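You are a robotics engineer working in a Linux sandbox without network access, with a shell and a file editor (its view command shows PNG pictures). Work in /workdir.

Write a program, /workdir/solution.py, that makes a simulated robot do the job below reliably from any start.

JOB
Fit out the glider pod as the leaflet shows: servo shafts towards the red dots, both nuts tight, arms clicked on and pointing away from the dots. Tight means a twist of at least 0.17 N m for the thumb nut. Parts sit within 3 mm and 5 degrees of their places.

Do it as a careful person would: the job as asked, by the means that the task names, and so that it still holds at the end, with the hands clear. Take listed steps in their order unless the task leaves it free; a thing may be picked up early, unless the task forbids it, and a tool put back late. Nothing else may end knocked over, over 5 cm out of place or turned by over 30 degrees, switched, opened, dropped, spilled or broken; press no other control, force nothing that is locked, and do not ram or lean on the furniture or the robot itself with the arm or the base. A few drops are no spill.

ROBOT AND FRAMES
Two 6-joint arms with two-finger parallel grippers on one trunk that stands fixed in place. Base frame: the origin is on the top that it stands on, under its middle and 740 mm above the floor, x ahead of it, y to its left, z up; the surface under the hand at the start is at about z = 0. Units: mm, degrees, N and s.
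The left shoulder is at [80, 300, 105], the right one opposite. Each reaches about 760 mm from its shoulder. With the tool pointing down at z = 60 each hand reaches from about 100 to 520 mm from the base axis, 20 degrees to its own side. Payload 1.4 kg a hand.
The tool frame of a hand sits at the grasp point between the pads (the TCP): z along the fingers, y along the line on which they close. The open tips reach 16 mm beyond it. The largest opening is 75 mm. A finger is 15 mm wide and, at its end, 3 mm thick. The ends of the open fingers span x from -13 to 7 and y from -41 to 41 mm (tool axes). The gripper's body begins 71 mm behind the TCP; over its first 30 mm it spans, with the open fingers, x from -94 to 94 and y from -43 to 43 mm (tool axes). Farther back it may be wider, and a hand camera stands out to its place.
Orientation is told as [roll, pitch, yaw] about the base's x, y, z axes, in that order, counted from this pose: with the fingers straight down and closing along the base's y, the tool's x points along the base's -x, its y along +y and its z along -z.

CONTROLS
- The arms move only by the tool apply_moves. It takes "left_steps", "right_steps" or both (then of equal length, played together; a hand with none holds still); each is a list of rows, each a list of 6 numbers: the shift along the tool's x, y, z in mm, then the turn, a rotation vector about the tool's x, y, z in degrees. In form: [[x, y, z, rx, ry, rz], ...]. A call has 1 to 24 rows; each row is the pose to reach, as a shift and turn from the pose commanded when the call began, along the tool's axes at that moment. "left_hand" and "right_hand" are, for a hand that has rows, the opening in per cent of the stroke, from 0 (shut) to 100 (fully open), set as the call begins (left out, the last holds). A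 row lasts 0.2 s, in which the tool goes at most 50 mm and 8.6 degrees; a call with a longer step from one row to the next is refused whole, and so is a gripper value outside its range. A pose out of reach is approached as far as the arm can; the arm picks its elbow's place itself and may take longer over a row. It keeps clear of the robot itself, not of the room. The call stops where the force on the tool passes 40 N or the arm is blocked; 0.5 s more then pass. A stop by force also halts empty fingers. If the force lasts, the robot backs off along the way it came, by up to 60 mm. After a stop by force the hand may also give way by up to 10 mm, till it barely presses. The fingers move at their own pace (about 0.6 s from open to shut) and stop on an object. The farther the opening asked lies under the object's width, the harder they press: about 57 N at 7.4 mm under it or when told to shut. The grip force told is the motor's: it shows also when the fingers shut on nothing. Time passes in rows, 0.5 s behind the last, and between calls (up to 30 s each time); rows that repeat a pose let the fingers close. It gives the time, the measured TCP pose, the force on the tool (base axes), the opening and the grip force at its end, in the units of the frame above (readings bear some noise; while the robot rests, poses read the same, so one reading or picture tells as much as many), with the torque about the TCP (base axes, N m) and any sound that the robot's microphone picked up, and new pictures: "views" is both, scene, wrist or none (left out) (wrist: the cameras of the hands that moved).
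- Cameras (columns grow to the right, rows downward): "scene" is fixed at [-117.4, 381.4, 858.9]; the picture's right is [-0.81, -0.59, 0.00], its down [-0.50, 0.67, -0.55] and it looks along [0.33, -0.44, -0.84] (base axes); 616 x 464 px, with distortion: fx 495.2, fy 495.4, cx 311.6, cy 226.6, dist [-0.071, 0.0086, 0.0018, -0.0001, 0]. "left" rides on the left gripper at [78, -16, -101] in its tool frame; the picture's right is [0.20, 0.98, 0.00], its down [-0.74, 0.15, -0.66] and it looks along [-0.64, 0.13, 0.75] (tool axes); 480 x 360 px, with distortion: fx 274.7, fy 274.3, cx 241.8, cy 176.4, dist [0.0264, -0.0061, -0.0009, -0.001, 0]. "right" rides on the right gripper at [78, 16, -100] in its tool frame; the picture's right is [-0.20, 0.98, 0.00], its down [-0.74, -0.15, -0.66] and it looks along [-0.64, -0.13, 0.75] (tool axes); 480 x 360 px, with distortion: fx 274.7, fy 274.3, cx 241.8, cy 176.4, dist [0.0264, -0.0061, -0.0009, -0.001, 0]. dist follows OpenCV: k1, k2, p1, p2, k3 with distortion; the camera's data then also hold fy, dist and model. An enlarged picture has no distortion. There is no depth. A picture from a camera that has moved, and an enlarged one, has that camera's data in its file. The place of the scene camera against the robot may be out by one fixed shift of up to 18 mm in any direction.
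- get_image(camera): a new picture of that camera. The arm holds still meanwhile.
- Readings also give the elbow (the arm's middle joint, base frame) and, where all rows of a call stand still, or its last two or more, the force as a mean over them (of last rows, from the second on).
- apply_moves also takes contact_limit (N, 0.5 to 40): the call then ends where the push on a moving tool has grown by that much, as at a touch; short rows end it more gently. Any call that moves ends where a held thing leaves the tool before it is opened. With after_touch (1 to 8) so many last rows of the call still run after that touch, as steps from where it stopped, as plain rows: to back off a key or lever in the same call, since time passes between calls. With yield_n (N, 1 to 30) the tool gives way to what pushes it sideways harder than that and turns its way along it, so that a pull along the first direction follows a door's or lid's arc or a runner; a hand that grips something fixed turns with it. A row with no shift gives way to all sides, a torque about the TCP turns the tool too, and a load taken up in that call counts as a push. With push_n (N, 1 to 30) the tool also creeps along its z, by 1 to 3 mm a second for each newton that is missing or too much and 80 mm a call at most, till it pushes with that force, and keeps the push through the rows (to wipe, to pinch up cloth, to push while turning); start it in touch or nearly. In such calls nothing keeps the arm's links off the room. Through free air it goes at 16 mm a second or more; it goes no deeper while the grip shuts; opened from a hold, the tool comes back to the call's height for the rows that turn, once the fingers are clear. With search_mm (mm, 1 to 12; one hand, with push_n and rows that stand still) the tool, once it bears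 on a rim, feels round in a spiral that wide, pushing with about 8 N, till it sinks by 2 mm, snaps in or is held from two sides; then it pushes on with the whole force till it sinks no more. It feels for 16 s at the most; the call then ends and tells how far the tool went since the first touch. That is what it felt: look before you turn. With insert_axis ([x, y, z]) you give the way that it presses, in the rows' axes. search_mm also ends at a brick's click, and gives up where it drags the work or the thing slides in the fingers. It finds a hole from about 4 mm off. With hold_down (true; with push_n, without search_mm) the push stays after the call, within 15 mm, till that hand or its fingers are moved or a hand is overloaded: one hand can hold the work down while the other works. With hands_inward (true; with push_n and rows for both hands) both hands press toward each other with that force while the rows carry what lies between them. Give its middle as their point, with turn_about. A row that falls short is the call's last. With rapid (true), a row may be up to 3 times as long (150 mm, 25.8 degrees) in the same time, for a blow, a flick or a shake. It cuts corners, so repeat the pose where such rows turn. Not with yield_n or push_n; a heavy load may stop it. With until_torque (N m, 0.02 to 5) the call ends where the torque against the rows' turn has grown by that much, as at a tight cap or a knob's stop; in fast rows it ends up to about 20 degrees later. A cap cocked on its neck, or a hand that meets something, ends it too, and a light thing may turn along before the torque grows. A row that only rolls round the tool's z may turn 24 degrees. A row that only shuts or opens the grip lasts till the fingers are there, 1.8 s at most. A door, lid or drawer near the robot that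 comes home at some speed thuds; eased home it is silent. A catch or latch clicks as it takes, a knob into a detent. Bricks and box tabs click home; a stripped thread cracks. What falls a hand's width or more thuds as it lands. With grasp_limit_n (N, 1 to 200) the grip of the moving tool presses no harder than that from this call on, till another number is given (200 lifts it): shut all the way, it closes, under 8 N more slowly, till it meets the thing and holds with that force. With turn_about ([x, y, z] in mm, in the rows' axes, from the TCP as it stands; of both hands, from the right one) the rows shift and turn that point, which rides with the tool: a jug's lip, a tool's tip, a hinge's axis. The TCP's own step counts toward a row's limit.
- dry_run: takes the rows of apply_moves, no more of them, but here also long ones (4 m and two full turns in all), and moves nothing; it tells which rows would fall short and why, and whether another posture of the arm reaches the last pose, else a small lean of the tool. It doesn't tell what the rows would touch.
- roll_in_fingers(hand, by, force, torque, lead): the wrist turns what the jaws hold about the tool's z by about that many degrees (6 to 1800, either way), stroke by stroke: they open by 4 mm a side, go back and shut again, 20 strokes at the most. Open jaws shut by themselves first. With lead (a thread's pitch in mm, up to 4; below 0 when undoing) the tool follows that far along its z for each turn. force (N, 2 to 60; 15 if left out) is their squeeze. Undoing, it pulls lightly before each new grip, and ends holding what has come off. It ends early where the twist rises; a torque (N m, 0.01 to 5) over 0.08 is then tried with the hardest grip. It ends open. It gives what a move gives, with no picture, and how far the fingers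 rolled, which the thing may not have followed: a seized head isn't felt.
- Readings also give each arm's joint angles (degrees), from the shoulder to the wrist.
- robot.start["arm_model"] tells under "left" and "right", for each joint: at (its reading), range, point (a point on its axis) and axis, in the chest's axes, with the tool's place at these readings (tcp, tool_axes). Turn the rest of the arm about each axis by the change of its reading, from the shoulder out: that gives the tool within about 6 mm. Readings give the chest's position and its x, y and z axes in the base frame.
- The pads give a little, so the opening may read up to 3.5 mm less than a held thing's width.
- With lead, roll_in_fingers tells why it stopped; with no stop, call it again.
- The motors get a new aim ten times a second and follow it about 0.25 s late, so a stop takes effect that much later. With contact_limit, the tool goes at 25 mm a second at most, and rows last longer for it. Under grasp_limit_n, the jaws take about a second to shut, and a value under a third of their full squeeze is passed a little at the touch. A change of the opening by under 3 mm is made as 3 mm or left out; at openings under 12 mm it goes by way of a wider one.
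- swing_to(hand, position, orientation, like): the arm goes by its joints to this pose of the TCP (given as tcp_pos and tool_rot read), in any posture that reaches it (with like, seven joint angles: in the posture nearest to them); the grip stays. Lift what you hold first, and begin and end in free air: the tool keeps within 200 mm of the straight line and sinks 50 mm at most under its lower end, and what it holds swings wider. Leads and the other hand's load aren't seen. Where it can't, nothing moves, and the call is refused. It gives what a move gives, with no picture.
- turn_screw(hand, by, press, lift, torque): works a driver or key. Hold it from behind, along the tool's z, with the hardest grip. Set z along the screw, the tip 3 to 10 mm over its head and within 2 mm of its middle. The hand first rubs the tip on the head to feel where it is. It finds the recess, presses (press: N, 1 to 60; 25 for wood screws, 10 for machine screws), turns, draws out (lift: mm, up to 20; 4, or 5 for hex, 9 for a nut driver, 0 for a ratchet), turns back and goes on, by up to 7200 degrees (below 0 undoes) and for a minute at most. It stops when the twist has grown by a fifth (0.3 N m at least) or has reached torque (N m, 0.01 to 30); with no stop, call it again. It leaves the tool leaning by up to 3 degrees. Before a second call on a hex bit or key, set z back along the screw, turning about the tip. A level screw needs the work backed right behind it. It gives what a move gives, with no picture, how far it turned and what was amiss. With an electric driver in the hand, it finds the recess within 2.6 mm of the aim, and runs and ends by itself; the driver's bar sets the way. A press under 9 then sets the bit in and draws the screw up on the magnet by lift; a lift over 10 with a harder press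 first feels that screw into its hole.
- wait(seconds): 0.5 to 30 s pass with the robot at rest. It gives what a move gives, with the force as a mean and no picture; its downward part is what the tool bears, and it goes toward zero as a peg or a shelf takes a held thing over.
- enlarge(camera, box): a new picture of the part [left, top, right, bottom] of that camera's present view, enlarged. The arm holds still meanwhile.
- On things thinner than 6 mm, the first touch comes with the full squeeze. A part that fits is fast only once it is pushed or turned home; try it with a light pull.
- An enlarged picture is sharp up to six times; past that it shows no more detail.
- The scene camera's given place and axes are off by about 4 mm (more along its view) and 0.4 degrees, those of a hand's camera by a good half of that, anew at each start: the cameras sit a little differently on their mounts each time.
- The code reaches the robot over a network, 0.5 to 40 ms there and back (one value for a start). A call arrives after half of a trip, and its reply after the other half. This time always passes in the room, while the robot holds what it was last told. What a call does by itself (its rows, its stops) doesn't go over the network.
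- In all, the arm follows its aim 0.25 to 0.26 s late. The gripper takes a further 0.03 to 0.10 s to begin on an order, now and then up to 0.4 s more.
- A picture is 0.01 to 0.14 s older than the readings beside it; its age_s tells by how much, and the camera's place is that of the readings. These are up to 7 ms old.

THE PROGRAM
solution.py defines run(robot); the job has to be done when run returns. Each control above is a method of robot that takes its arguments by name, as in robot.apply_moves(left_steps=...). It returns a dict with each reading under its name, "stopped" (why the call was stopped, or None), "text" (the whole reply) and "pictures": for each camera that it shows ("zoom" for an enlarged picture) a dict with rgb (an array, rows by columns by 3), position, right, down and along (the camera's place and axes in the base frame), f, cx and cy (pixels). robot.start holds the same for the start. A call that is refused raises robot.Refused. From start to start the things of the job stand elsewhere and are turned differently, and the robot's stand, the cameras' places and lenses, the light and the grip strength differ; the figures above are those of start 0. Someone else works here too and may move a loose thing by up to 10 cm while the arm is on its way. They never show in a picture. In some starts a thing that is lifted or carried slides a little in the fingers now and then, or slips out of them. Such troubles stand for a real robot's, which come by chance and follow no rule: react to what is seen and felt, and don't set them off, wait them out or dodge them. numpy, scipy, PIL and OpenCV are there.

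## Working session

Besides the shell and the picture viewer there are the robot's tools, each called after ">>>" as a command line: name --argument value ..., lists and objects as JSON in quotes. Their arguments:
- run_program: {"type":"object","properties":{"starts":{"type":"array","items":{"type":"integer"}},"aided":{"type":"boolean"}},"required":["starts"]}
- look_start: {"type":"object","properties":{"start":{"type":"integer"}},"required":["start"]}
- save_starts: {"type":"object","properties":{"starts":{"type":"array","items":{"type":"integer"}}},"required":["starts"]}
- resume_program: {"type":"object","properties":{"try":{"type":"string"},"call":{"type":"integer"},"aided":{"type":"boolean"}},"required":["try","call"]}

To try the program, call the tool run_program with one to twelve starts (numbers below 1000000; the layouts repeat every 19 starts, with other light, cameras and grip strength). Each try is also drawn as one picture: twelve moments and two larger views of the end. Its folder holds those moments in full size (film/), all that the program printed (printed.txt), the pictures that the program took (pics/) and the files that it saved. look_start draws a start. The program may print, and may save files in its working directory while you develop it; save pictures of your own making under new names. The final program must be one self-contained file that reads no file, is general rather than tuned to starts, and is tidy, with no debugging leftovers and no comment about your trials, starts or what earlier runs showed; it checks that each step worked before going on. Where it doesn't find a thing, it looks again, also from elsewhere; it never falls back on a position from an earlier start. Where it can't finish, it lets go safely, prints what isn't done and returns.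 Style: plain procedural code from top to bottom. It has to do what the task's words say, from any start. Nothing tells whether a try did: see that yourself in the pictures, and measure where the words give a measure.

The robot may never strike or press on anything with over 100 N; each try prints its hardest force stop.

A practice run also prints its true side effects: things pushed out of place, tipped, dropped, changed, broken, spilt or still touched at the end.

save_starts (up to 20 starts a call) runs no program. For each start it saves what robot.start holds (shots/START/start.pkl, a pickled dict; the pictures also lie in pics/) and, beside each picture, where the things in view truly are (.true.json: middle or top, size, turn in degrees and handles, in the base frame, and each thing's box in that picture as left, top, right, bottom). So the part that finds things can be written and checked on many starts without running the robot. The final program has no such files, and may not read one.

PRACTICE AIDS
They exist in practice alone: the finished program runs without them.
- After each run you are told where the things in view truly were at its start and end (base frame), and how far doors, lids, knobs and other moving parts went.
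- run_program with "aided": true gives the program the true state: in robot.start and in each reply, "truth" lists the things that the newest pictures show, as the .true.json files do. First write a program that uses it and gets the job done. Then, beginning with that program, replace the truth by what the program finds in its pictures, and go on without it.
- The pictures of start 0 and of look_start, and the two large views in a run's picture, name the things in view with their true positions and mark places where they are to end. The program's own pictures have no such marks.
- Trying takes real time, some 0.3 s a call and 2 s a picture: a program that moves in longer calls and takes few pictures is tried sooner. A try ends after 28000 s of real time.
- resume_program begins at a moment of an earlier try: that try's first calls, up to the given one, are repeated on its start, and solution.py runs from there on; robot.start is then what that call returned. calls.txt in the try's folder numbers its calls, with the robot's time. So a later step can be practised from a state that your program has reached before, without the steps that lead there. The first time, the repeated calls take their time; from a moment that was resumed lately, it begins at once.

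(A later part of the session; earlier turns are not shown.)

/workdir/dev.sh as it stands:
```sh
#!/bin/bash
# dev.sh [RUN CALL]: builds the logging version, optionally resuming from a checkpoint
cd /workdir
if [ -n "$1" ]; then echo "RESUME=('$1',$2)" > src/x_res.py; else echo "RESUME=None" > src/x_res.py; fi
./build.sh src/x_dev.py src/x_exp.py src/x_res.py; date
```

>>> resume_program --try "051_start261" --call 316

```text
start 261: the program ran to its end; ended at 360 s after 0 calls; force stops 0; side effects: pod servo is still touched; pod frame is still touched; picture: runs/056_start261/film.png
truly, at the start (base frame, mm): standard servo middle [294.0, 269.0, 23.0], turned -69.0 degrees; standard servo middle [349.0, -248.0, 23.0], turned 105.0 degrees; clamp frame middle [314.0, -85.0, 18.0], turned -90.0 degrees; receiver battery middle [405.0, 218.0, 15.0], turned 173.0 degrees; servo arm middle [182.0, -243.0, 21.0], turned -90.0 degrees; servo arm middle [234.0, -243.0, 21.0], turned -90.0 degrees; servo arm middle [286.0, -243.0, 21.0], turned -90.0 degrees; thumb nut middle [227.0, -306.0, 15.0], turned 144.0 degrees; top spar middle [294.0, 343.0, 15.0], turned 0.0 degrees; top spar middle [294.0, 374.0, 15.0], turned 0.0 degrees; trailing edge strip middle [294.0, 405.0, 18.0], turned 0.0 degrees; leading edge strip middle [294.0, 436.0, 20.0], turned 0.0 degrees; slotted spar middle [294.0, 467.0, 19.0], turned 0.0 degrees; slotted spar middle [294.0, 498.0, 19.0], turned 0.0 degrees; glider leaflet middle [538.0, -63.0, 133.0], turned -90.0 degrees; locating rod middle [401.0, 625.0, 23.0], turned -90.0 degrees
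truly, at the end (base frame, mm): standard servo middle [185.0, -45.0, 53.0], turned -90.0 degrees; standard servo middle [185.0, 45.0, 53.0], turned -90.0 degrees; standard servo middle [185.0, 0.0, 53.0], turned -90.0 degrees; clamp frame middle [185.0, 1.0, 64.0], turned -90.0 degrees; receiver battery middle [405.0, 218.0, 15.0], turned 173.0 degrees; servo arm middle [182.0, -243.0, 21.0], turned -90.0 degrees; thumb nut middle [227.0, -306.0, 15.0], turned 144.0 degrees; top spar middle [294.0, 374.0, 15.0], turned 0.0 degrees; trailing edge strip middle [294.0, 405.0, 18.0], turned 0.0 degrees; top spar middle [294.0, 343.0, 15.0], turned 0.0 degrees; leading edge strip middle [294.0, 436.0, 20.0], turned 0.0 degrees; slotted spar middle [294.0, 467.0, 19.0], turned 0.0 degrees; slotted spar middle [294.0, 498.0, 19.0], turned 0.0 degrees; wing joiner rod middle [367.0, 625.0, 24.0], turned -90.0 degrees; locating rod middle [401.0, 625.0, 23.0], turned -90.0 degrees; glider leaflet middle [538.0, -63.0, 133.0], turned -90.0 degrees
['t: 359.8', 'left_tcp_pos: [232.2, 372.4, 142.8]', 'left_ft_force: [1.1, -0.2, 0.6]', 'right_tcp_pos: [182.1, 10.3, 78.9]', 'right_ft_force: [1.3, 3.3, 6.2]']
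```

>>> resume_program --try "051_start261" --call 317

```text
start 261: the program ran to its end; ended at 361 s after 0 calls; force stops 1, the hardest at 40 N; side effects: pod frame is still touched; picture: runs/057_start261/film.png
truly, at the start (base frame, mm): standard servo middle [294.0, 269.0, 23.0], turned -69.0 degrees; standard servo middle [349.0, -248.0, 23.0], turned 105.0 degrees; clamp frame middle [314.0, -85.0, 18.0], turned -90.0 degrees; receiver battery middle [405.0, 218.0, 15.0], turned 173.0 degrees; servo arm middle [182.0, -243.0, 21.0], turned -90.0 degrees; servo arm middle [234.0, -243.0, 21.0], turned -90.0 degrees; servo arm middle [286.0, -243.0, 21.0], turned -90.0 degrees; thumb nut middle [227.0, -306.0, 15.0], turned 144.0 degrees; top spar middle [294.0, 343.0, 15.0], turned 0.0 degrees; top spar middle [294.0, 374.0, 15.0], turned 0.0 degrees; trailing edge strip middle [294.0, 405.0, 18.0], turned 0.0 degrees; leading edge strip middle [294.0, 436.0, 20.0], turned 0.0 degrees; slotted spar middle [294.0, 467.0, 19.0], turned 0.0 degrees; slotted spar middle [294.0, 498.0, 19.0], turned 0.0 degrees; glider leaflet middle [538.0, -63.0, 133.0], turned -90.0 degrees; locating rod middle [401.0, 625.0, 23.0], turned -90.0 degrees
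truly, at the end (base frame, mm): standard servo middle [185.0, -45.0, 53.0], turned -90.0 degrees; standard servo middle [185.0, 45.0, 53.0], turned -90.0 degrees; standard servo middle [185.0, 0.0, 53.0], turned -90.0 degrees; clamp frame middle [185.0, 0.0, 62.0], turned -90.0 degrees; receiver battery middle [405.0, 218.0, 15.0], turned 173.0 degrees; servo arm middle [182.0, -243.0, 21.0], turned -90.0 degrees; thumb nut middle [227.0, -306.0, 15.0], turned 144.0 degrees; top spar middle [294.0, 374.0, 15.0], turned 0.0 degrees; trailing edge strip middle [294.0, 405.0, 18.0], turned 0.0 degrees; top spar middle [294.0, 343.0, 15.0], turned 0.0 degrees; leading edge strip middle [294.0, 436.0, 20.0], turned 0.0 degrees; slotted spar middle [294.0, 467.0, 19.0], turned 0.0 degrees; slotted spar middle [294.0, 498.0, 19.0], turned 0.0 degrees; wing joiner rod middle [367.0, 625.0, 24.0], turned -90.0 degrees; locating rod middle [401.0, 625.0, 23.0], turned -90.0 degrees; glider leaflet middle [538.0, -63.0, 133.0], turned -90.0 degrees
['t: 360.9', 'left_tcp_pos: [232.4, 372.2, 142.8]', 'left_ft_force: [0.4, -0.3, 0.3]', 'right_tcp_pos: [181.6, 9.3, 77.5]', 'right_ft_force: [-0.4, 0.3, -0.8]', 'stops so far: 1, the hardest at 40 N', 'stopped in row 4 (right hand): the force on the tool passed its limit at 40 N (the readings are from after the stop); the commanded pose is now the measured one']
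```

```bash
cd /workdir
./dev.sh
```

```text
2038 solution.py
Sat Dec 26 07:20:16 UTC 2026
```

>>> run_program --starts '[280,281,282,283,284,285,286,287,288,289,290,291]'

```text
start 280: the program ran to its end; ended at 1234 s after 995 calls; force stops 0; side effects: none; picture: runs/058_start280/film.png
truly, at the start (base frame, mm): standard servo middle [294.0, 269.0, 23.0], turned -69.0 degrees; standard servo middle [349.0, -248.0, 23.0], turned 105.0 degrees; clamp frame middle [314.0, -85.0, 18.0], turned -90.0 degrees; receiver battery middle [405.0, 218.0, 15.0], turned 173.0 degrees; servo arm middle [182.0, -243.0, 21.0], turned -90.0 degrees; servo arm middle [234.0, -243.0, 21.0], turned -90.0 degrees; servo arm middle [286.0, -243.0, 21.0], turned -90.0 degrees; thumb nut middle [227.0, -306.0, 15.0], turned 144.0 degrees; top spar middle [294.0, 343.0, 15.0], turned 0.0 degrees; top spar middle [294.0, 374.0, 15.0], turned 0.0 degrees; trailing edge strip middle [294.0, 405.0, 18.0], turned 0.0 degrees; leading edge strip middle [294.0, 436.0, 20.0], turned 0.0 degrees; slotted spar middle [294.0, 467.0, 19.0], turned 0.0 degrees; slotted spar middle [294.0, 498.0, 19.0], turned 0.0 degrees; glider leaflet middle [538.0, -63.0, 133.0], turned -90.0 degrees; locating rod middle [401.0, 625.0, 23.0], turned -90.0 degrees
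truly, at the end (base frame, mm): standard servo middle [185.0, -45.0, 53.0], turned -90.0 degrees; standard servo middle [185.0, 45.0, 53.0], turned -90.0 degrees; standard servo middle [185.0, 0.0, 53.0], turned -90.0 degrees; clamp frame middle [185.0, 1.0, 60.0], turned -90.0 degrees; receiver battery middle [185.0, 152.0, 57.0], turned 89.0 degrees; servo arm middle [185.0, 0.0, 76.0], turned -90.0 degrees; servo arm middle [184.0, -45.0, 76.0], turned -90.0 degrees; servo arm middle [184.0, 45.0, 76.0], turned -89.0 degrees; thumb nut middle [185.0, 90.0, 69.0], turned 134.0 degrees; thumb nut middle [185.0, -90.0, 69.0], turned -129.0 degrees; top spar middle [294.0, 374.0, 15.0], turned 0.0 degrees; trailing edge strip middle [294.0, 405.0, 18.0], turned 0.0 degrees; top spar middle [294.0, 343.0, 15.0], turned 0.0 degrees; leading edge strip middle [294.0, 436.0, 20.0], turned 0.0 degrees; slotted spar middle [294.0, 467.0, 19.0], turned 0.0 degrees; slotted spar middle [294.0, 498.0, 19.0], turned 0.0 degrees
The pod is fitted out.

start 281: the program ran to its end; ended at 1164 s after 876 calls; force stops 0; side effects: none; picture: runs/058_start281/film.png
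truly, at the start (base frame, mm): standard servo middle [254.0, -94.0, 23.0], turned 7.0 degrees; standard servo middle [390.0, 26.0, 23.0], turned -77.0 degrees; standard servo middle [397.0, -142.0, 23.0], turned 43.0 degrees; clamp frame middle [314.0, -135.0, 18.0], turned -90.0 degrees; receiver battery middle [310.0, 74.0, 15.0], turned -171.0 degrees; servo arm middle [182.0, -293.0, 21.0], turned -90.0 degrees; servo arm middle [234.0, -293.0, 21.0], turned -90.0 degrees; servo arm middle [286.0, -293.0, 21.0], turned -90.0 degrees; thumb nut middle [365.0, -339.0, 7.0], turned -3.0 degrees; thumb nut middle [377.0, -219.0, 7.0], turned 94.0 degrees; top spar middle [294.0, 293.0, 15.0], turned 0.0 degrees; top spar middle [294.0, 324.0, 15.0], turned 0.0 degrees; trailing edge strip middle [294.0, 355.0, 18.0], turned 0.0 degrees; leading edge strip middle [294.0, 386.0, 20.0], turned 0.0 degrees; slotted spar middle [294.0, 417.0, 19.0], turned 0.0 degrees; slotted spar middle [294.0, 448.0, 19.0], turned 0.0 degrees
truly, at the end (base frame, mm): standard servo middle [185.0, -50.0, 53.0], turned -90.0 degrees; standard servo middle [185.0, -5.0, 53.0], turned -90.0 degrees; standard servo middle [185.0, -95.0, 53.0], turned -90.0 degrees; clamp frame middle [185.0, -49.0, 60.0], turned -90.0 degrees; receiver battery middle [185.0, 102.0, 57.0], turned 90.0 degrees; servo arm middle [184.0, -4.0, 76.0], turned -92.0 degrees; servo arm middle [184.0, -50.0, 76.0], turned -90.0 degrees; servo arm middle [185.0, -95.0, 76.0], turned -90.0 degrees; thumb nut middle [185.0, -140.0, 69.0], turned 39.0 degrees; thumb nut middle [185.0, 40.0, 69.0], turned 12.0 degrees; leading edge strip middle [294.0, 386.0, 20.0], turned 0.0 degrees; trailing edge strip middle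 [294.0, 355.0, 18.0], turned 0.0 degrees; slotted spar middle [294.0, 417.0, 19.0], turned 0.0 degrees; top spar middle [294.0, 324.0, 15.0], turned 0.0 degrees; slotted spar middle [294.0, 448.0, 19.0], turned 0.0 degrees; top spar middle [294.0, 293.0, 15.0], turned 0.0 degrees
The pod is fitted out.

start 282: the program ran to its end; ended at 1288 s after 1019 calls; force stops 0; side effects: none; picture: runs/058_start282/film.png
truly, at the start (base frame, mm): standard servo middle [435.0, 14.0, 23.0], turned -8.0 degrees; standard servo middle [508.0, 136.0, 23.0], turned -23.0 degrees; standard servo middle [380.0, 176.0, 23.0], turned -162.0 degrees; clamp frame middle [414.0, -135.0, 18.0], turned -90.0 degrees; receiver battery middle [483.0, 239.0, 15.0], turned 20.0 degrees; servo arm middle [282.0, -293.0, 21.0], turned -90.0 degrees; servo arm middle [334.0, -293.0, 21.0], turned -90.0 degrees; servo arm middle [386.0, -293.0, 21.0], turned -90.0 degrees; thumb nut middle [207.0, -399.0, 7.0], turned 122.0 degrees; thumb nut middle [467.0, -303.0, 7.0], turned 161.0 degrees; top spar middle [394.0, 293.0, 15.0], turned 0.0 degrees; top spar middle [394.0, 324.0, 15.0], turned 0.0 degrees; trailing edge strip middle [394.0, 355.0, 18.0], turned 0.0 degrees; leading edge strip middle [394.0, 386.0, 20.0], turned 0.0 degrees; slotted spar middle [394.0, 417.0, 19.0], turned 0.0 degrees; slotted spar middle [394.0, 448.0, 19.0], turned 0.0 degrees
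truly, at the end (base frame, mm): standard servo middle [285.0, -95.0, 53.0], turned -90.0 degrees; standard servo middle [285.0, -5.0, 53.0], turned -90.0 degrees; standard servo middle [285.0, -50.0, 53.0], turned -90.0 degrees; clamp frame middle [285.0, -49.0, 60.0], turned 90.0 degrees; receiver battery middle [284.0, 103.0, 57.0], turned -90.0 degrees; servo arm middle [284.0, -5.0, 76.0], turned -90.0 degrees; servo arm middle [284.0, -50.0, 76.0], turned -90.0 degrees; thumb nut middle [285.0, 40.0, 69.0], turned -175.0 degrees; trailing edge strip middle [394.0, 355.0, 18.0], turned 0.0 degrees; leading edge strip middle [394.0, 386.0, 20.0], turned 0.0 degrees; top spar middle [394.0, 324.0, 15.0], turned 0.0 degrees; slotted spar middle [394.0, 417.0, 19.0], turned 0.0 degrees; top spar middle [394.0, 293.0, 15.0], turned 0.0 degrees; slotted spar middle [394.0, 448.0, 19.0], turned 0.0 degrees; wing joiner rod middle [467.0, 575.0, 24.0], turned -90.0 degrees; locating rod middle [501.0, 575.0, 23.0], turned -90.0 degrees
The pod is fitted out.

start 283: the program ran to its end; ended at 1380 s after 1282 calls; force stops 0; side effects: none; picture: runs/058_start283/film.png
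truly, at the start (base frame, mm): standard servo middle [256.0, 293.0, 23.0], turned 45.0 degrees; standard servo middle [258.0, 108.0, 23.0], turned 21.0 degrees; standard servo middle [320.0, 121.0, 23.0], turned -161.0 degrees; clamp frame middle [314.0, -85.0, 18.0], turned -90.0 degrees; receiver battery middle [290.0, 211.0, 15.0], turned -170.0 degrees; servo arm middle [182.0, -243.0, 21.0], turned -90.0 degrees; servo arm middle [234.0, -243.0, 21.0], turned -90.0 degrees; thumb nut middle [121.0, -199.0, 7.0], turned -40.0 degrees; thumb nut middle [129.0, -355.0, 7.0], turned 127.0 degrees; top spar middle [294.0, 343.0, 15.0], turned 0.0 degrees; top spar middle [294.0, 374.0, 15.0], turned 0.0 degrees; trailing edge strip middle [294.0, 405.0, 18.0], turned 0.0 degrees; leading edge strip middle [294.0, 436.0, 20.0], turned 0.0 degrees; slotted spar middle [294.0, 467.0, 19.0], turned 0.0 degrees; slotted spar middle [294.0, 498.0, 19.0], turned 0.0 degrees; glider leaflet middle [527.0, 70.0, 133.0], turned -96.0 degrees
truly, at the end (base frame, mm): standard servo middle [185.0, 0.0, 53.0], turned -90.0 degrees; standard servo middle [185.0, 45.0, 53.0], turned -90.0 degrees; standard servo middle [185.0, -45.0, 53.0], turned -90.0 degrees; clamp frame middle [185.0, 1.0, 60.0], turned -90.0 degrees; receiver battery middle [185.0, 153.0, 57.0], turned 90.0 degrees; servo arm middle [185.0, -45.0, 76.0], turned -88.0 degrees; servo arm middle [185.0, 0.0, 76.0], turned -89.0 degrees; servo arm middle [184.0, 45.0, 76.0], turned -89.0 degrees; thumb nut middle [185.0, 90.0, 69.0], turned -60.0 degrees; thumb nut middle [185.0, -90.0, 69.0], turned 70.0 degrees; top spar middle [294.0, 374.0, 15.0], turned 0.0 degrees; trailing edge strip middle [294.0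, 405.0, 18.0], turned 0.0 degrees; top spar middle [294.0, 343.0, 15.0], turned 0.0 degrees; leading edge strip middle [294.0, 436.0, 20.0], turned 0.0 degrees; slotted spar middle [294.0, 467.0, 19.0], turned 0.0 degrees; slotted spar middle [294.0, 498.0, 19.0], turned 0.0 degrees
The pod is fitted out.

start 284: the program ran to its end; ended at 1598 s after 1498 calls; force stops 0; side effects: none; picture: runs/058_start284/film.png
truly, at the start (base frame, mm): standard servo middle [479.0, 274.0, 23.0], turned -33.0 degrees; standard servo middle [348.0, 233.0, 23.0], turned -174.0 degrees; clamp frame middle [414.0, -85.0, 18.0], turned -90.0 degrees; receiver battery middle [494.0, -7.0, 15.0], turned -125.0 degrees; servo arm middle [282.0, -243.0, 21.0], turned -90.0 degrees; servo arm middle [334.0, -243.0, 21.0], turned -90.0 degrees; servo arm middle [386.0, -243.0, 21.0], turned -90.0 degrees; thumb nut middle [206.0, -199.0, 7.0], turned 34.0 degrees; thumb nut middle [268.0, -281.0, 15.0], turned -109.0 degrees; top spar middle [394.0, 343.0, 15.0], turned 0.0 degrees; top spar middle [394.0, 374.0, 15.0], turned 0.0 degrees; trailing edge strip middle [394.0, 405.0, 18.0], turned 0.0 degrees; leading edge strip middle [394.0, 436.0, 20.0], turned 0.0 degrees; slotted spar middle [394.0, 467.0, 19.0], turned 0.0 degrees; slotted spar middle [394.0, 498.0, 19.0], turned 0.0 degrees; glider leaflet middle [640.0, -63.0, 133.0], turned -91.0 degrees
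truly, at the end (base frame, mm): standard servo middle [285.0, 0.0, 53.0], turned -90.0 degrees; standard servo middle [285.0, 45.0, 53.0], turned -90.0 degrees; standard servo middle [285.0, -45.0, 53.0], turned -90.0 degrees; clamp frame middle [286.0, 0.0, 60.0], turned -90.0 degrees; receiver battery middle [284.0, 151.0, 57.0], turned -90.0 degrees; servo arm middle [285.0, 46.0, 76.0], turned -91.0 degrees; servo arm middle [284.0, -44.0, 76.0], turned -91.0 degrees; servo arm middle [285.0, 0.0, 76.0], turned -91.0 degrees; thumb nut middle [285.0, -90.0, 69.0], turned -82.0 degrees; thumb nut middle [285.0, 90.0, 69.0], turned 99.0 degrees; trailing edge strip middle [394.0, 405.0, 18.0], turned 0.0 degrees; top spar middle [394.0, 374.0, 15.0], turned 0.0 degrees; top spar middle [394.0, 343.0, 15.0], turned 0.0 degrees; leading edge strip middle [394.0, 436.0, 20.0], turned 0.0 degrees; slotted spar middle [394.0, 467.0, 19.0], turned 0.0 degrees; slotted spar middle [394.0, 498.0, 19.0], turned 0.0 degrees
The pod is fitted out.

start 285: the program ran to its end; ended at 1227 s after 959 calls; force stops 0; side effects: none; picture: runs/058_start285/film.png
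truly, at the start (base frame, mm): standard servo middle [398.0, -132.0, 23.0], turned -71.0 degrees; standard servo middle [329.0, 180.0, 23.0], turned -80.0 degrees; standard servo middle [324.0, 120.0, 23.0], turned 137.0 degrees; clamp frame middle [314.0, -85.0, 18.0], turned -90.0 degrees; receiver battery middle [245.0, 281.0, 15.0], turned -135.0 degrees; servo arm middle [182.0, -243.0, 21.0], turned -90.0 degrees; servo arm middle [234.0, -243.0, 21.0], turned -90.0 degrees; servo arm middle [286.0, -243.0, 21.0], turned -90.0 degrees; thumb nut middle [404.0, -300.0, 7.0], turned 134.0 degrees; thumb nut middle [226.0, -365.0, 7.0], turned -72.0 degrees; top spar middle [294.0, 343.0, 15.0], turned 0.0 degrees; top spar middle [294.0, 374.0, 15.0], turned 0.0 degrees; trailing edge strip middle [294.0, 405.0, 18.0], turned 0.0 degrees; leading edge strip middle [294.0, 436.0, 20.0], turned 0.0 degrees; slotted spar middle [294.0, 467.0, 19.0], turned 0.0 degrees; slotted spar middle [294.0, 498.0, 19.0], turned 0.0 degrees
truly, at the end (base frame, mm): standard servo middle [185.0, 45.0, 53.0], turned -90.0 degrees; standard servo middle [185.0, -45.0, 53.0], turned -90.0 degrees; standard servo middle [185.0, 0.0, 53.0], turned -90.0 degrees; clamp frame middle [186.0, 0.0, 60.0], turned -90.0 degrees; receiver battery middle [186.0, 152.0, 57.0], turned 90.0 degrees; servo arm middle [185.0, -45.0, 76.0], turned -91.0 degrees; servo arm middle [185.0, 45.0, 76.0], turned -90.0 degrees; servo arm middle [185.0, 0.0, 76.0], turned -90.0 degrees; thumb nut middle [185.0, 90.0, 69.0], turned -137.0 degrees; thumb nut middle [185.0, -90.0, 69.0], turned -15.0 degrees; top spar middle [294.0, 374.0, 15.0], turned 0.0 degrees; trailing edge strip middle [294.0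, 405.0, 18.0], turned 0.0 degrees; top spar middle [294.0, 343.0, 15.0], turned 0.0 degrees; leading edge strip middle [294.0, 436.0, 20.0], turned 0.0 degrees; slotted spar middle [294.0, 467.0, 19.0], turned 0.0 degrees; slotted spar middle [294.0, 498.0, 19.0], turned 0.0 degrees
The pod is fitted out.

start 286: the program ran to its end; ended at 1208 s after 963 calls; force stops 0; side effects: none; picture: runs/058_start286/film.png
truly, at the start (base frame, mm): standard servo middle [464.0, 234.0, 23.0], turned 32.0 degrees; standard servo middle [419.0, 136.0, 23.0], turned -106.0 degrees; clamp frame middle [414.0, -85.0, 18.0], turned -90.0 degrees; receiver battery middle [397.0, 225.0, 15.0], turned 45.0 degrees; servo arm middle [282.0, -243.0, 21.0], turned -90.0 degrees; servo arm middle [334.0, -243.0, 21.0], turned -90.0 degrees; servo arm middle [386.0, -243.0, 21.0], turned -90.0 degrees; thumb nut middle [243.0, -318.0, 7.0], turned -38.0 degrees; top spar middle [394.0, 343.0, 15.0], turned 0.0 degrees; top spar middle [394.0, 374.0, 15.0], turned 0.0 degrees; trailing edge strip middle [394.0, 405.0, 18.0], turned 0.0 degrees; leading edge strip middle [394.0, 436.0, 20.0], turned 0.0 degrees; slotted spar middle [394.0, 467.0, 19.0], turned 0.0 degrees; slotted spar middle [394.0, 498.0, 19.0], turned 0.0 degrees; glider leaflet middle [620.0, -39.0, 133.0], turned -89.0 degrees; wing joiner rod middle [467.0, 625.0, 24.0], turned -90.0 degrees
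truly, at the end (base frame, mm): standard servo middle [285.0, 45.0, 53.0], turned -90.0 degrees; standard servo middle [285.0, 0.0, 53.0], turned -90.0 degrees; standard servo middle [285.0, -45.0, 53.0], turned -90.0 degrees; clamp frame middle [285.0, 0.0, 60.0], turned 90.0 degrees; receiver battery middle [285.0, 152.0, 57.0], turned -90.0 degrees; servo arm middle [285.0, 45.0, 76.0], turned -89.0 degrees; servo arm middle [284.0, 0.0, 76.0], turned -90.0 degrees; servo arm middle [284.0, -45.0, 76.0], turned -90.0 degrees; thumb nut middle [285.0, 90.0, 69.0], turned -11.0 degrees; thumb nut middle [285.0, -90.0, 69.0], turned -126.0 degrees; top spar middle [394.0, 374.0, 15.0], turned 0.0 degrees; trailing edge strip middle [394.0, 405.0, 18.0], turned 0.0 degrees; top spar middle [394.0, 343.0, 15.0], turned 0.0 degrees; leading edge strip middle [394.0, 436.0, 20.0], turned 0.0 degrees; slotted spar middle [394.0, 467.0, 19.0], turned 0.0 degrees; slotted spar middle [394.0, 498.0, 19.0], turned 0.0 degrees
The pod is fitted out.

start 287: the program ran to its end; ended at 1253 s after 1008 calls; force stops 0; side effects: none; picture: runs/058_start287/film.png
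truly, at the start (base frame, mm): standard servo middle [388.0, 82.0, 23.0], turned 47.0 degrees; standard servo middle [323.0, 241.0, 23.0], turned -85.0 degrees; standard servo middle [341.0, -197.0, 23.0], turned -41.0 degrees; clamp frame middle [414.0, -85.0, 18.0], turned -90.0 degrees; receiver battery middle [511.0, 268.0, 15.0], turned -158.0 degrees; servo arm middle [282.0, -243.0, 21.0], turned -90.0 degrees; servo arm middle [334.0, -243.0, 21.0], turned -90.0 degrees; servo arm middle [386.0, -243.0, 21.0], turned -90.0 degrees; thumb nut middle [191.0, -229.0, 7.0], turned 152.0 degrees; thumb nut middle [472.0, -175.0, 7.0], turned -85.0 degrees; top spar middle [394.0, 343.0, 15.0], turned 0.0 degrees; top spar middle [394.0, 374.0, 15.0], turned 0.0 degrees; trailing edge strip middle [394.0, 405.0, 18.0], turned 0.0 degrees; leading edge strip middle [394.0, 436.0, 20.0], turned 0.0 degrees; slotted spar middle [394.0, 467.0, 19.0], turned 0.0 degrees; slotted spar middle [394.0, 498.0, 19.0], turned 0.0 degrees
truly, at the end (base frame, mm): standard servo middle [285.0, 45.0, 53.0], turned -90.0 degrees; standard servo middle [285.0, 0.0, 53.0], turned -90.0 degrees; standard servo middle [285.0, -45.0, 53.0], turned -90.0 degrees; clamp frame middle [285.0, 1.0, 60.0], turned -90.0 degrees; receiver battery middle [286.0, 153.0, 57.0], turned 90.0 degrees; servo arm middle [285.0, 45.0, 76.0], turned -89.0 degrees; servo arm middle [285.0, 0.0, 76.0], turned -89.0 degrees; servo arm middle [285.0, -45.0, 76.0], turned -89.0 degrees; thumb nut middle [285.0, -90.0, 69.0], turned 71.0 degrees; thumb nut middle [285.0, 90.0, 69.0], turned 160.0 degrees; top spar middle [394.0, 374.0, 15.0], turned 0.0 degrees; top spar middle [394.0, 343.0, 15.0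], turned 0.0 degrees; trailing edge strip middle [394.0, 405.0, 18.0], turned 0.0 degrees; leading edge strip middle [394.0, 436.0, 20.0], turned 0.0 degrees; slotted spar middle [394.0, 467.0, 19.0], turned 0.0 degrees; slotted spar middle [394.0, 498.0, 19.0], turned 0.0 degrees
The pod is fitted out.

start 288: the program ran to its end; ended at 1188 s after 1008 calls; force stops 0; side effects: none; picture: runs/058_start288/film.png
truly, at the start (base frame, mm): standard servo middle [152.0, 159.0, 23.0], turned -113.0 degrees; standard servo middle [307.0, 97.0, 23.0], turned 35.0 degrees; standard servo middle [401.0, -82.0, 23.0], turned 45.0 degrees; clamp frame middle [314.0, -185.0, 18.0], turned -90.0 degrees; receiver battery middle [289.0, -37.0, 15.0], turned 66.0 degrees; servo arm middle [182.0, -343.0, 21.0], turned -90.0 degrees; servo arm middle [234.0, -343.0, 21.0], turned -90.0 degrees; servo arm middle [286.0, -343.0, 21.0], turned -90.0 degrees; thumb nut middle [380.0, -350.0, 7.0], turned -139.0 degrees; trailing edge strip middle [294.0, 305.0, 18.0], turned 0.0 degrees; top spar middle [294.0, 274.0, 15.0], turned 0.0 degrees; leading edge strip middle [294.0, 336.0, 20.0], turned 0.0 degrees; top spar middle [294.0, 243.0, 15.0], turned 0.0 degrees; slotted spar middle [294.0, 367.0, 19.0], turned 0.0 degrees; slotted spar middle [294.0, 398.0, 19.0], turned 0.0 degrees; glider leaflet middle [554.0, -134.0, 133.0], turned -90.0 degrees
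truly, at the end (base frame, mm): standard servo middle [185.0, -55.0, 53.0], turned -90.0 degrees; standard servo middle [185.0, -145.0, 53.0], turned -90.0 degrees; standard servo middle [185.0, -100.0, 53.0], turned -90.0 degrees; clamp frame middle [185.0, -99.0, 60.0], turned 90.0 degrees; receiver battery middle [185.0, 52.0, 57.0], turned 90.0 degrees; servo arm middle [184.0, -55.0, 76.0], turned -90.0 degrees; servo arm middle [184.0, -100.0, 76.0], turned -89.0 degrees; servo arm middle [185.0, -145.0, 76.0], turned -90.0 degrees; thumb nut middle [185.0, -10.0, 69.0], turned -37.0 degrees; thumb nut middle [185.0, -190.0, 69.0], turned -81.0 degrees; slotted spar middle [294.0, 367.0, 19.0], turned 0.0 degrees; slotted spar middle [294.0, 398.0, 19.0], turned 0.0 degrees; leading edge strip middle [294.0, 336.0, 20.0], turned 0.0 degrees; trailing edge strip middle [294.0, 305.0, 18.0], turned 0.0 degrees; top spar middle [294.0, 274.0, 15.0], turned 0.0 degrees; top spar middle [294.0, 243.0, 15.0], turned 0.0 degrees
The pod is fitted out.

start 289: the program ran to its end; ended at 1372 s after 1084 calls; force stops 0; side effects: none; picture: runs/058_start289/film.png
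truly, at the start (base frame, mm): standard servo middle [403.0, -26.0, 23.0], turned 162.0 degrees; standard servo middle [346.0, 158.0, 23.0], turned -53.0 degrees; standard servo middle [477.0, 23.0, 23.0], turned -149.0 degrees; clamp frame middle [414.0, -185.0, 18.0], turned -90.0 degrees; receiver battery middle [487.0, 98.0, 15.0], turned 79.0 degrees; servo arm middle [282.0, -343.0, 21.0], turned -90.0 degrees; servo arm middle [334.0, -343.0, 21.0], turned -90.0 degrees; servo arm middle [386.0, -343.0, 21.0], turned -90.0 degrees; thumb nut middle [466.0, -384.0, 7.0], turned 119.0 degrees; thumb nut middle [221.0, -276.0, 7.0], turned 153.0 degrees; trailing edge strip middle [394.0, 305.0, 18.0], turned 0.0 degrees; top spar middle [394.0, 274.0, 15.0], turned 0.0 degrees; leading edge strip middle [394.0, 336.0, 20.0], turned 0.0 degrees; top spar middle [394.0, 243.0, 15.0], turned 0.0 degrees; slotted spar middle [394.0, 367.0, 19.0], turned 0.0 degrees; slotted spar middle [394.0, 398.0, 19.0], turned 0.0 degrees
truly, at the end (base frame, mm): standard servo middle [285.0, -55.0, 53.0], turned -90.0 degrees; standard servo middle [285.0, -145.0, 53.0], turned -90.0 degrees; standard servo middle [285.0, -100.0, 53.0], turned -90.0 degrees; clamp frame middle [286.0, -100.0, 60.0], turned 90.0 degrees; receiver battery middle [286.0, 51.0, 57.0], turned -90.0 degrees; servo arm middle [285.0, -55.0, 76.0], turned -91.0 degrees; servo arm middle [285.0, -145.0, 76.0], turned -90.0 degrees; servo arm middle [285.0, -100.0, 76.0], turned -90.0 degrees; thumb nut middle [285.0, -190.0, 69.0], turned 123.0 degrees; thumb nut middle [285.0, -10.0, 69.0], turned -87.0 degrees; leading edge strip middle [394.0, 336.0, 20.0], turned 0.0 degrees; trailing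 edge strip middle [394.0, 305.0, 18.0], turned 0.0 degrees; top spar middle [394.0, 274.0, 15.0], turned 0.0 degrees; top spar middle [394.0, 243.0, 15.0], turned 0.0 degrees
The pod is fitted out.

start 290: the program ran to its end; ended at 1230 s after 1022 calls; force stops 0; side effects: none; picture: runs/058_start290/film.png
truly, at the start (base frame, mm): standard servo middle [408.0, 261.0, 23.0], turned 137.0 degrees; standard servo middle [337.0, 189.0, 23.0], turned -28.0 degrees; standard servo middle [264.0, 288.0, 23.0], turned 23.0 degrees; clamp frame middle [314.0, -85.0, 18.0], turned -90.0 degrees; receiver battery middle [300.0, 97.0, 15.0], turned -119.0 degrees; servo arm middle [182.0, -243.0, 21.0], turned -90.0 degrees; servo arm middle [234.0, -243.0, 21.0], turned -90.0 degrees; servo arm middle [286.0, -243.0, 21.0], turned -90.0 degrees; thumb nut middle [275.0, -360.0, 7.0], turned 73.0 degrees; thumb nut middle [411.0, -44.0, 7.0], turned -101.0 degrees; top spar middle [294.0, 343.0, 15.0], turned 0.0 degrees; top spar middle [294.0, 374.0, 15.0], turned 0.0 degrees; trailing edge strip middle [294.0, 405.0, 18.0], turned 0.0 degrees; leading edge strip middle [294.0, 436.0, 20.0], turned 0.0 degrees; slotted spar middle [294.0, 467.0, 19.0], turned 0.0 degrees; slotted spar middle [294.0, 498.0, 19.0], turned 0.0 degrees
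truly, at the end (base frame, mm): standard servo middle [185.0, 45.0, 53.0], turned -90.0 degrees; standard servo middle [185.0, -45.0, 53.0], turned -90.0 degrees; standard servo middle [185.0, 0.0, 53.0], turned -90.0 degrees; clamp frame middle [185.0, 1.0, 60.0], turned -90.0 degrees; receiver battery middle [185.0, 152.0, 57.0], turned 90.0 degrees; servo arm middle [184.0, -45.0, 76.0], turned -90.0 degrees; servo arm middle [185.0, 0.0, 76.0], turned -90.0 degrees; servo arm middle [184.0, 45.0, 76.0], turned -89.0 degrees; thumb nut middle [185.0, -90.0, 69.0], turned 145.0 degrees; thumb nut middle [185.0, 90.0, 69.0], turned -73.0 degrees; top spar middle [294.0, 374.0, 15.0], turned 0.0 degrees; trailing edge strip middle [294.0, 405.0, 18.0], turned 0.0 degrees; top spar middle [294.0, 343.0, 15.0], turned 0.0 degrees; leading edge strip middle [294.0, 436.0, 20.0], turned 0.0 degrees; slotted spar middle [294.0, 467.0, 19.0], turned 0.0 degrees; slotted spar middle [294.0, 498.0, 19.0], turned 0.0 degrees
The pod is fitted out.

start 291: the program ran to its end; ended at 1277 s after 1167 calls; force stops 0; side effects: none; picture: runs/058_start291/film.png
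truly, at the start (base frame, mm): standard servo middle [451.0, 36.0, 23.0], turned -123.0 degrees; standard servo middle [308.0, 164.0, 23.0], turned 163.0 degrees; standard servo middle [507.0, 335.0, 23.0], turned 77.0 degrees; clamp frame middle [364.0, -35.0, 18.0], turned -90.0 degrees; receiver battery middle [417.0, 265.0, 15.0], turned 14.0 degrees; servo arm middle [232.0, -193.0, 21.0], turned -90.0 degrees; servo arm middle [284.0, -193.0, 21.0], turned -90.0 degrees; servo arm middle [336.0, -193.0, 21.0], turned -90.0 degrees; thumb nut middle [356.0, 103.0, 7.0], turned -13.0 degrees; thumb nut middle [52.0, -100.0, 7.0], turned 97.0 degrees; top spar middle [344.0, 393.0, 15.0], turned 0.0 degrees; top spar middle [344.0, 424.0, 15.0], turned 0.0 degrees; trailing edge strip middle [344.0, 455.0, 18.0], turned 0.0 degrees; leading edge strip middle [344.0, 486.0, 20.0], turned 0.0 degrees; slotted spar middle [344.0, 517.0, 19.0], turned 0.0 degrees; slotted spar middle [344.0, 548.0, 19.0], turned 0.0 degrees
truly, at the end (base frame, mm): standard servo middle [235.0, 5.0, 53.0], turned -90.0 degrees; standard servo middle [235.0, 50.0, 53.0], turned -90.0 degrees; standard servo middle [235.0, 95.0, 53.0], turned -90.0 degrees; clamp frame middle [236.0, 49.0, 60.0], turned -90.0 degrees; receiver battery middle [236.0, 201.0, 57.0], turned -90.0 degrees; servo arm middle [235.0, 95.0, 76.0], turned -90.0 degrees; servo arm middle [235.0, 50.0, 76.0], turned -90.0 degrees; servo arm middle [235.0, 5.0, 76.0], turned -90.0 degrees; thumb nut middle [235.0, -40.0, 69.0], turned 11.0 degrees; thumb nut middle [235.0, 140.0, 69.0], turned 147.0 degrees; top spar middle [344.0, 393.0, 15.0], turned 0.0 degrees; top spar middle [344.0, 424.0, 15.0],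 turned 0.0 degrees; trailing edge strip middle [344.0, 455.0, 18.0], turned 0.0 degrees; leading edge strip middle [344.0, 486.0, 20.0], turned 0.0 degrees; slotted spar middle [344.0, 517.0, 19.0], turned 0.0 degrees; slotted spar middle [344.0, 548.0, 19.0], turned 0.0 degrees
The pod is fitted out.
```

View /workdir/runs/058_start282/film.png

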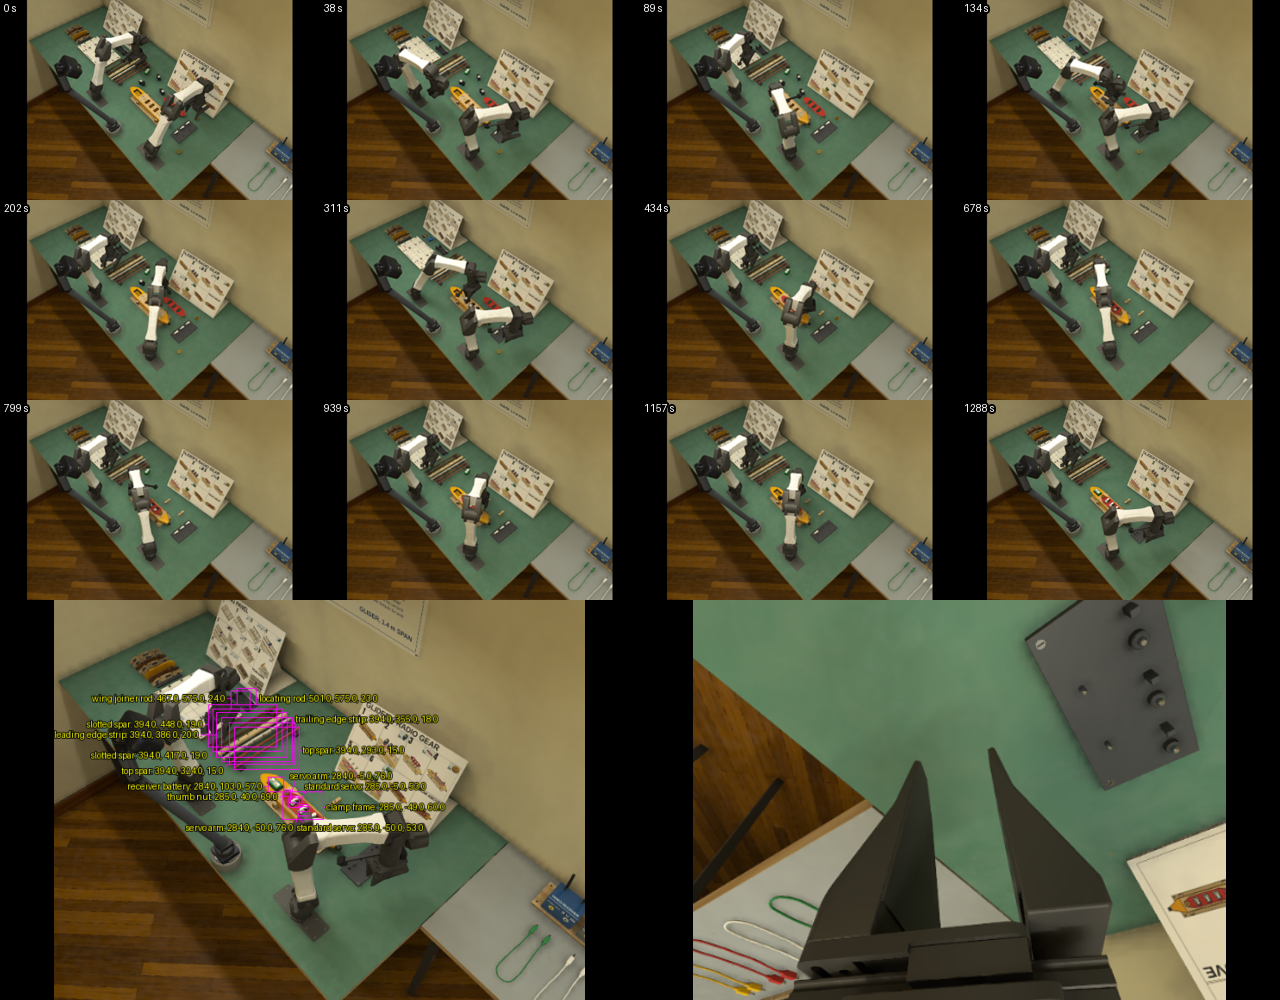

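```bash
cd /workdir && OMP_NUM_THREADS=1 python tmp/sm.py 058 | cut -c1-560; tail -32 runs/058_start282/log.txt | grep -v "^    v" | cut -c1-160; ls runs/058_start282/pics | tail -14; cat tmp/vv.py | head -30
```

```text
280 The pod is fitted out. ::  |s#141L  |s#180R  |s#222L  |f#270R  |n#396R  |n#565R relay  |n#594L g  |a#753R  |a#814R  |a#865R  |b#914L/12
281 The pod is fitted out. ::  |s#121R/-24  |s#171R/12  |s#212L/34  |f#254R  |n#307R  |n#444R g  |a#620R  |a#675R  |a#737R/-12  |b#795L g
282 The pod is fitted out. ::  |s#120R/12 g  |s#167L/12  |s#205L/12 relay  |s#233L  |f#270R  |n#384R  |n#519R g  |a#686R  |a#742R CLICK!  |a#849R  |a#903R  |b#952L
283 The pod is fitted out. ::  |s#147L  |s#207L  |s#254L relay  |s#283L  |f#320R  |n#421R/-37 relay  |n#532R  |n#682R/-12 relay PICK!  |n#737R relay  |n#830L g  |a#999R  |a#1052R  |a#1099R  |b#1173L PICK!  |b#1213L/12
284 The pod is fitted out. ::  |s#123L/12  |s#164L PICK!  |s#209L/12 g  |s#249L/12 relay  |s#277L g  |f#327R  |n#507R re  |n#740R relay  |n#863L g  |a#1013R re  |a#1089R  |a#1144R  |b#1195R/24 re re re re ENTER!  |b#1424L/24 g g
285 The pod is fitted out. ::  |s#121L g  |s#164L  |s#205R/12  |f#249R  |n#362R  |n#509R relay  |n#538L g  |a#707R  |a#760R  |a#818R  |b#887L
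286 The pod is fitted out. ::  |s#123L/12  |s#165L  |s#202L relay g  |s#235L  |f#275R g  |n#398R  |n#532R/12 relay  |n#560L g  |a#719R  |a#775R  |a#838R/12  |b#897L
287 The pod is fitted out. ::  |s#123R  |s#171L  |s#221L relay  |s#279R  |f#324R  |n#422R  |n#554R relay  |n#583L g  |a#752R  |a#814R  |a#870R  |b#929L/12
288 The pod is fitted out. ::  |s#140R/12 g  |s#204R  |s#260R/12  |f#300R g re  |n#419R  |n#608R g  |a#780R  |a#832R  |a#883R/-12  |b#941R
289 The pod is fitted out. ::  |s#119L/-12  |s#169L g g g STOP(#203 the held thing left the tool; the commanded pose)  |s#232L/24  |s#279R/25 relay  |s#329R/42 relay  |s#416R  |f#457R  |n#534R  |n#698R g  |a#867R  |a#918R  |a#971R  |b#1018L
290 The pod is fitted out. ::  |s#142L  |s#206L  |s#255L  |f#311R  |n#443R  |n#579L g  |a#758R  |a#817R  |a#881R  |b#941L
291 The pod is fitted out. ::  |s#120L/12  |s#161L/24  |s#200L relay g  |s#232L  |f#272L  |n#398L PICK!  |n#510L  |n#715L g  |a#895R  |a#960R  |a#1018R/12 re  |b#1098L
  #983 lined True [ 0.12 -0.2   3.42  0.45 -0.31 -0.17] F [ 0.   0.  -0.7] M [0.01 0.01 0.04] w 28.30 57.00 t 1242.20
  #987 enter True [ 0.39  0.12 -1.41  0.45 -0.31 -0.37] F [-0.7  1.  -1.8] M [ 0.02 -0.02  0.  ] w 28.30 57.30 t 1247.40
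  in_place True [-0.29 -0.58 -0.21  0.   -0.02 -0.2 ]
CK 992
  in_place True [ 0.11 -0.14 -0.02  0.12  0.23 -0.07]
  in_place True [-0.    0.02 -0.5  -0.01 -0.    0.  ]
  in_place True [-0.04  0.03 -0.48 -0.01 -0.01  0.  ]
  in_place True [ 0.03 -0.02  0.08  0.    0.02 -0.38]
  in_place True [-0.03 -0.07 -0.61  0.01 -0.01  1.23]
  in_place True [-0.   -0.04 -0.28  0.    0.   -0.3 ]
END 1019
976_zoom.json
976_zoom.png
982_right.json
982_right.png
983_zoom.json
983_zoom.png
986_right.json
986_right.png
987_zoom.json
987_zoom.png
990_right.json
990_right.png
991_zoom.json
991_zoom.png
# vv.py ncols scale RUN_START:view[:0|1][:kind] ... shows views, with the colour masks beside if a kind is given
from lib0 import *
import sys
ims=[]
for a in sys.argv[3:]:
    r,i,*m=a.split(':');v=get_view(r,int(i),int(m[0]) if m else -1);s=float(sys.argv[2])
    L=[bright(v.rgb)]+([(np.dstack(colour_masks(v,m[1]))*255*(1-.6*v.hidden[...,None])).astype(np.uint8)] if len(m)>1 else [])
    for im in L:
        im=cv2.resize(im,None,fx=s,fy=s,interpolation=cv2.INTER_AREA);cv2.putText(im,a[4:],(3,12),0,0.4,(255,0,255),1);ims.append(im)
tile(ims,int(sys.argv[1]))
```

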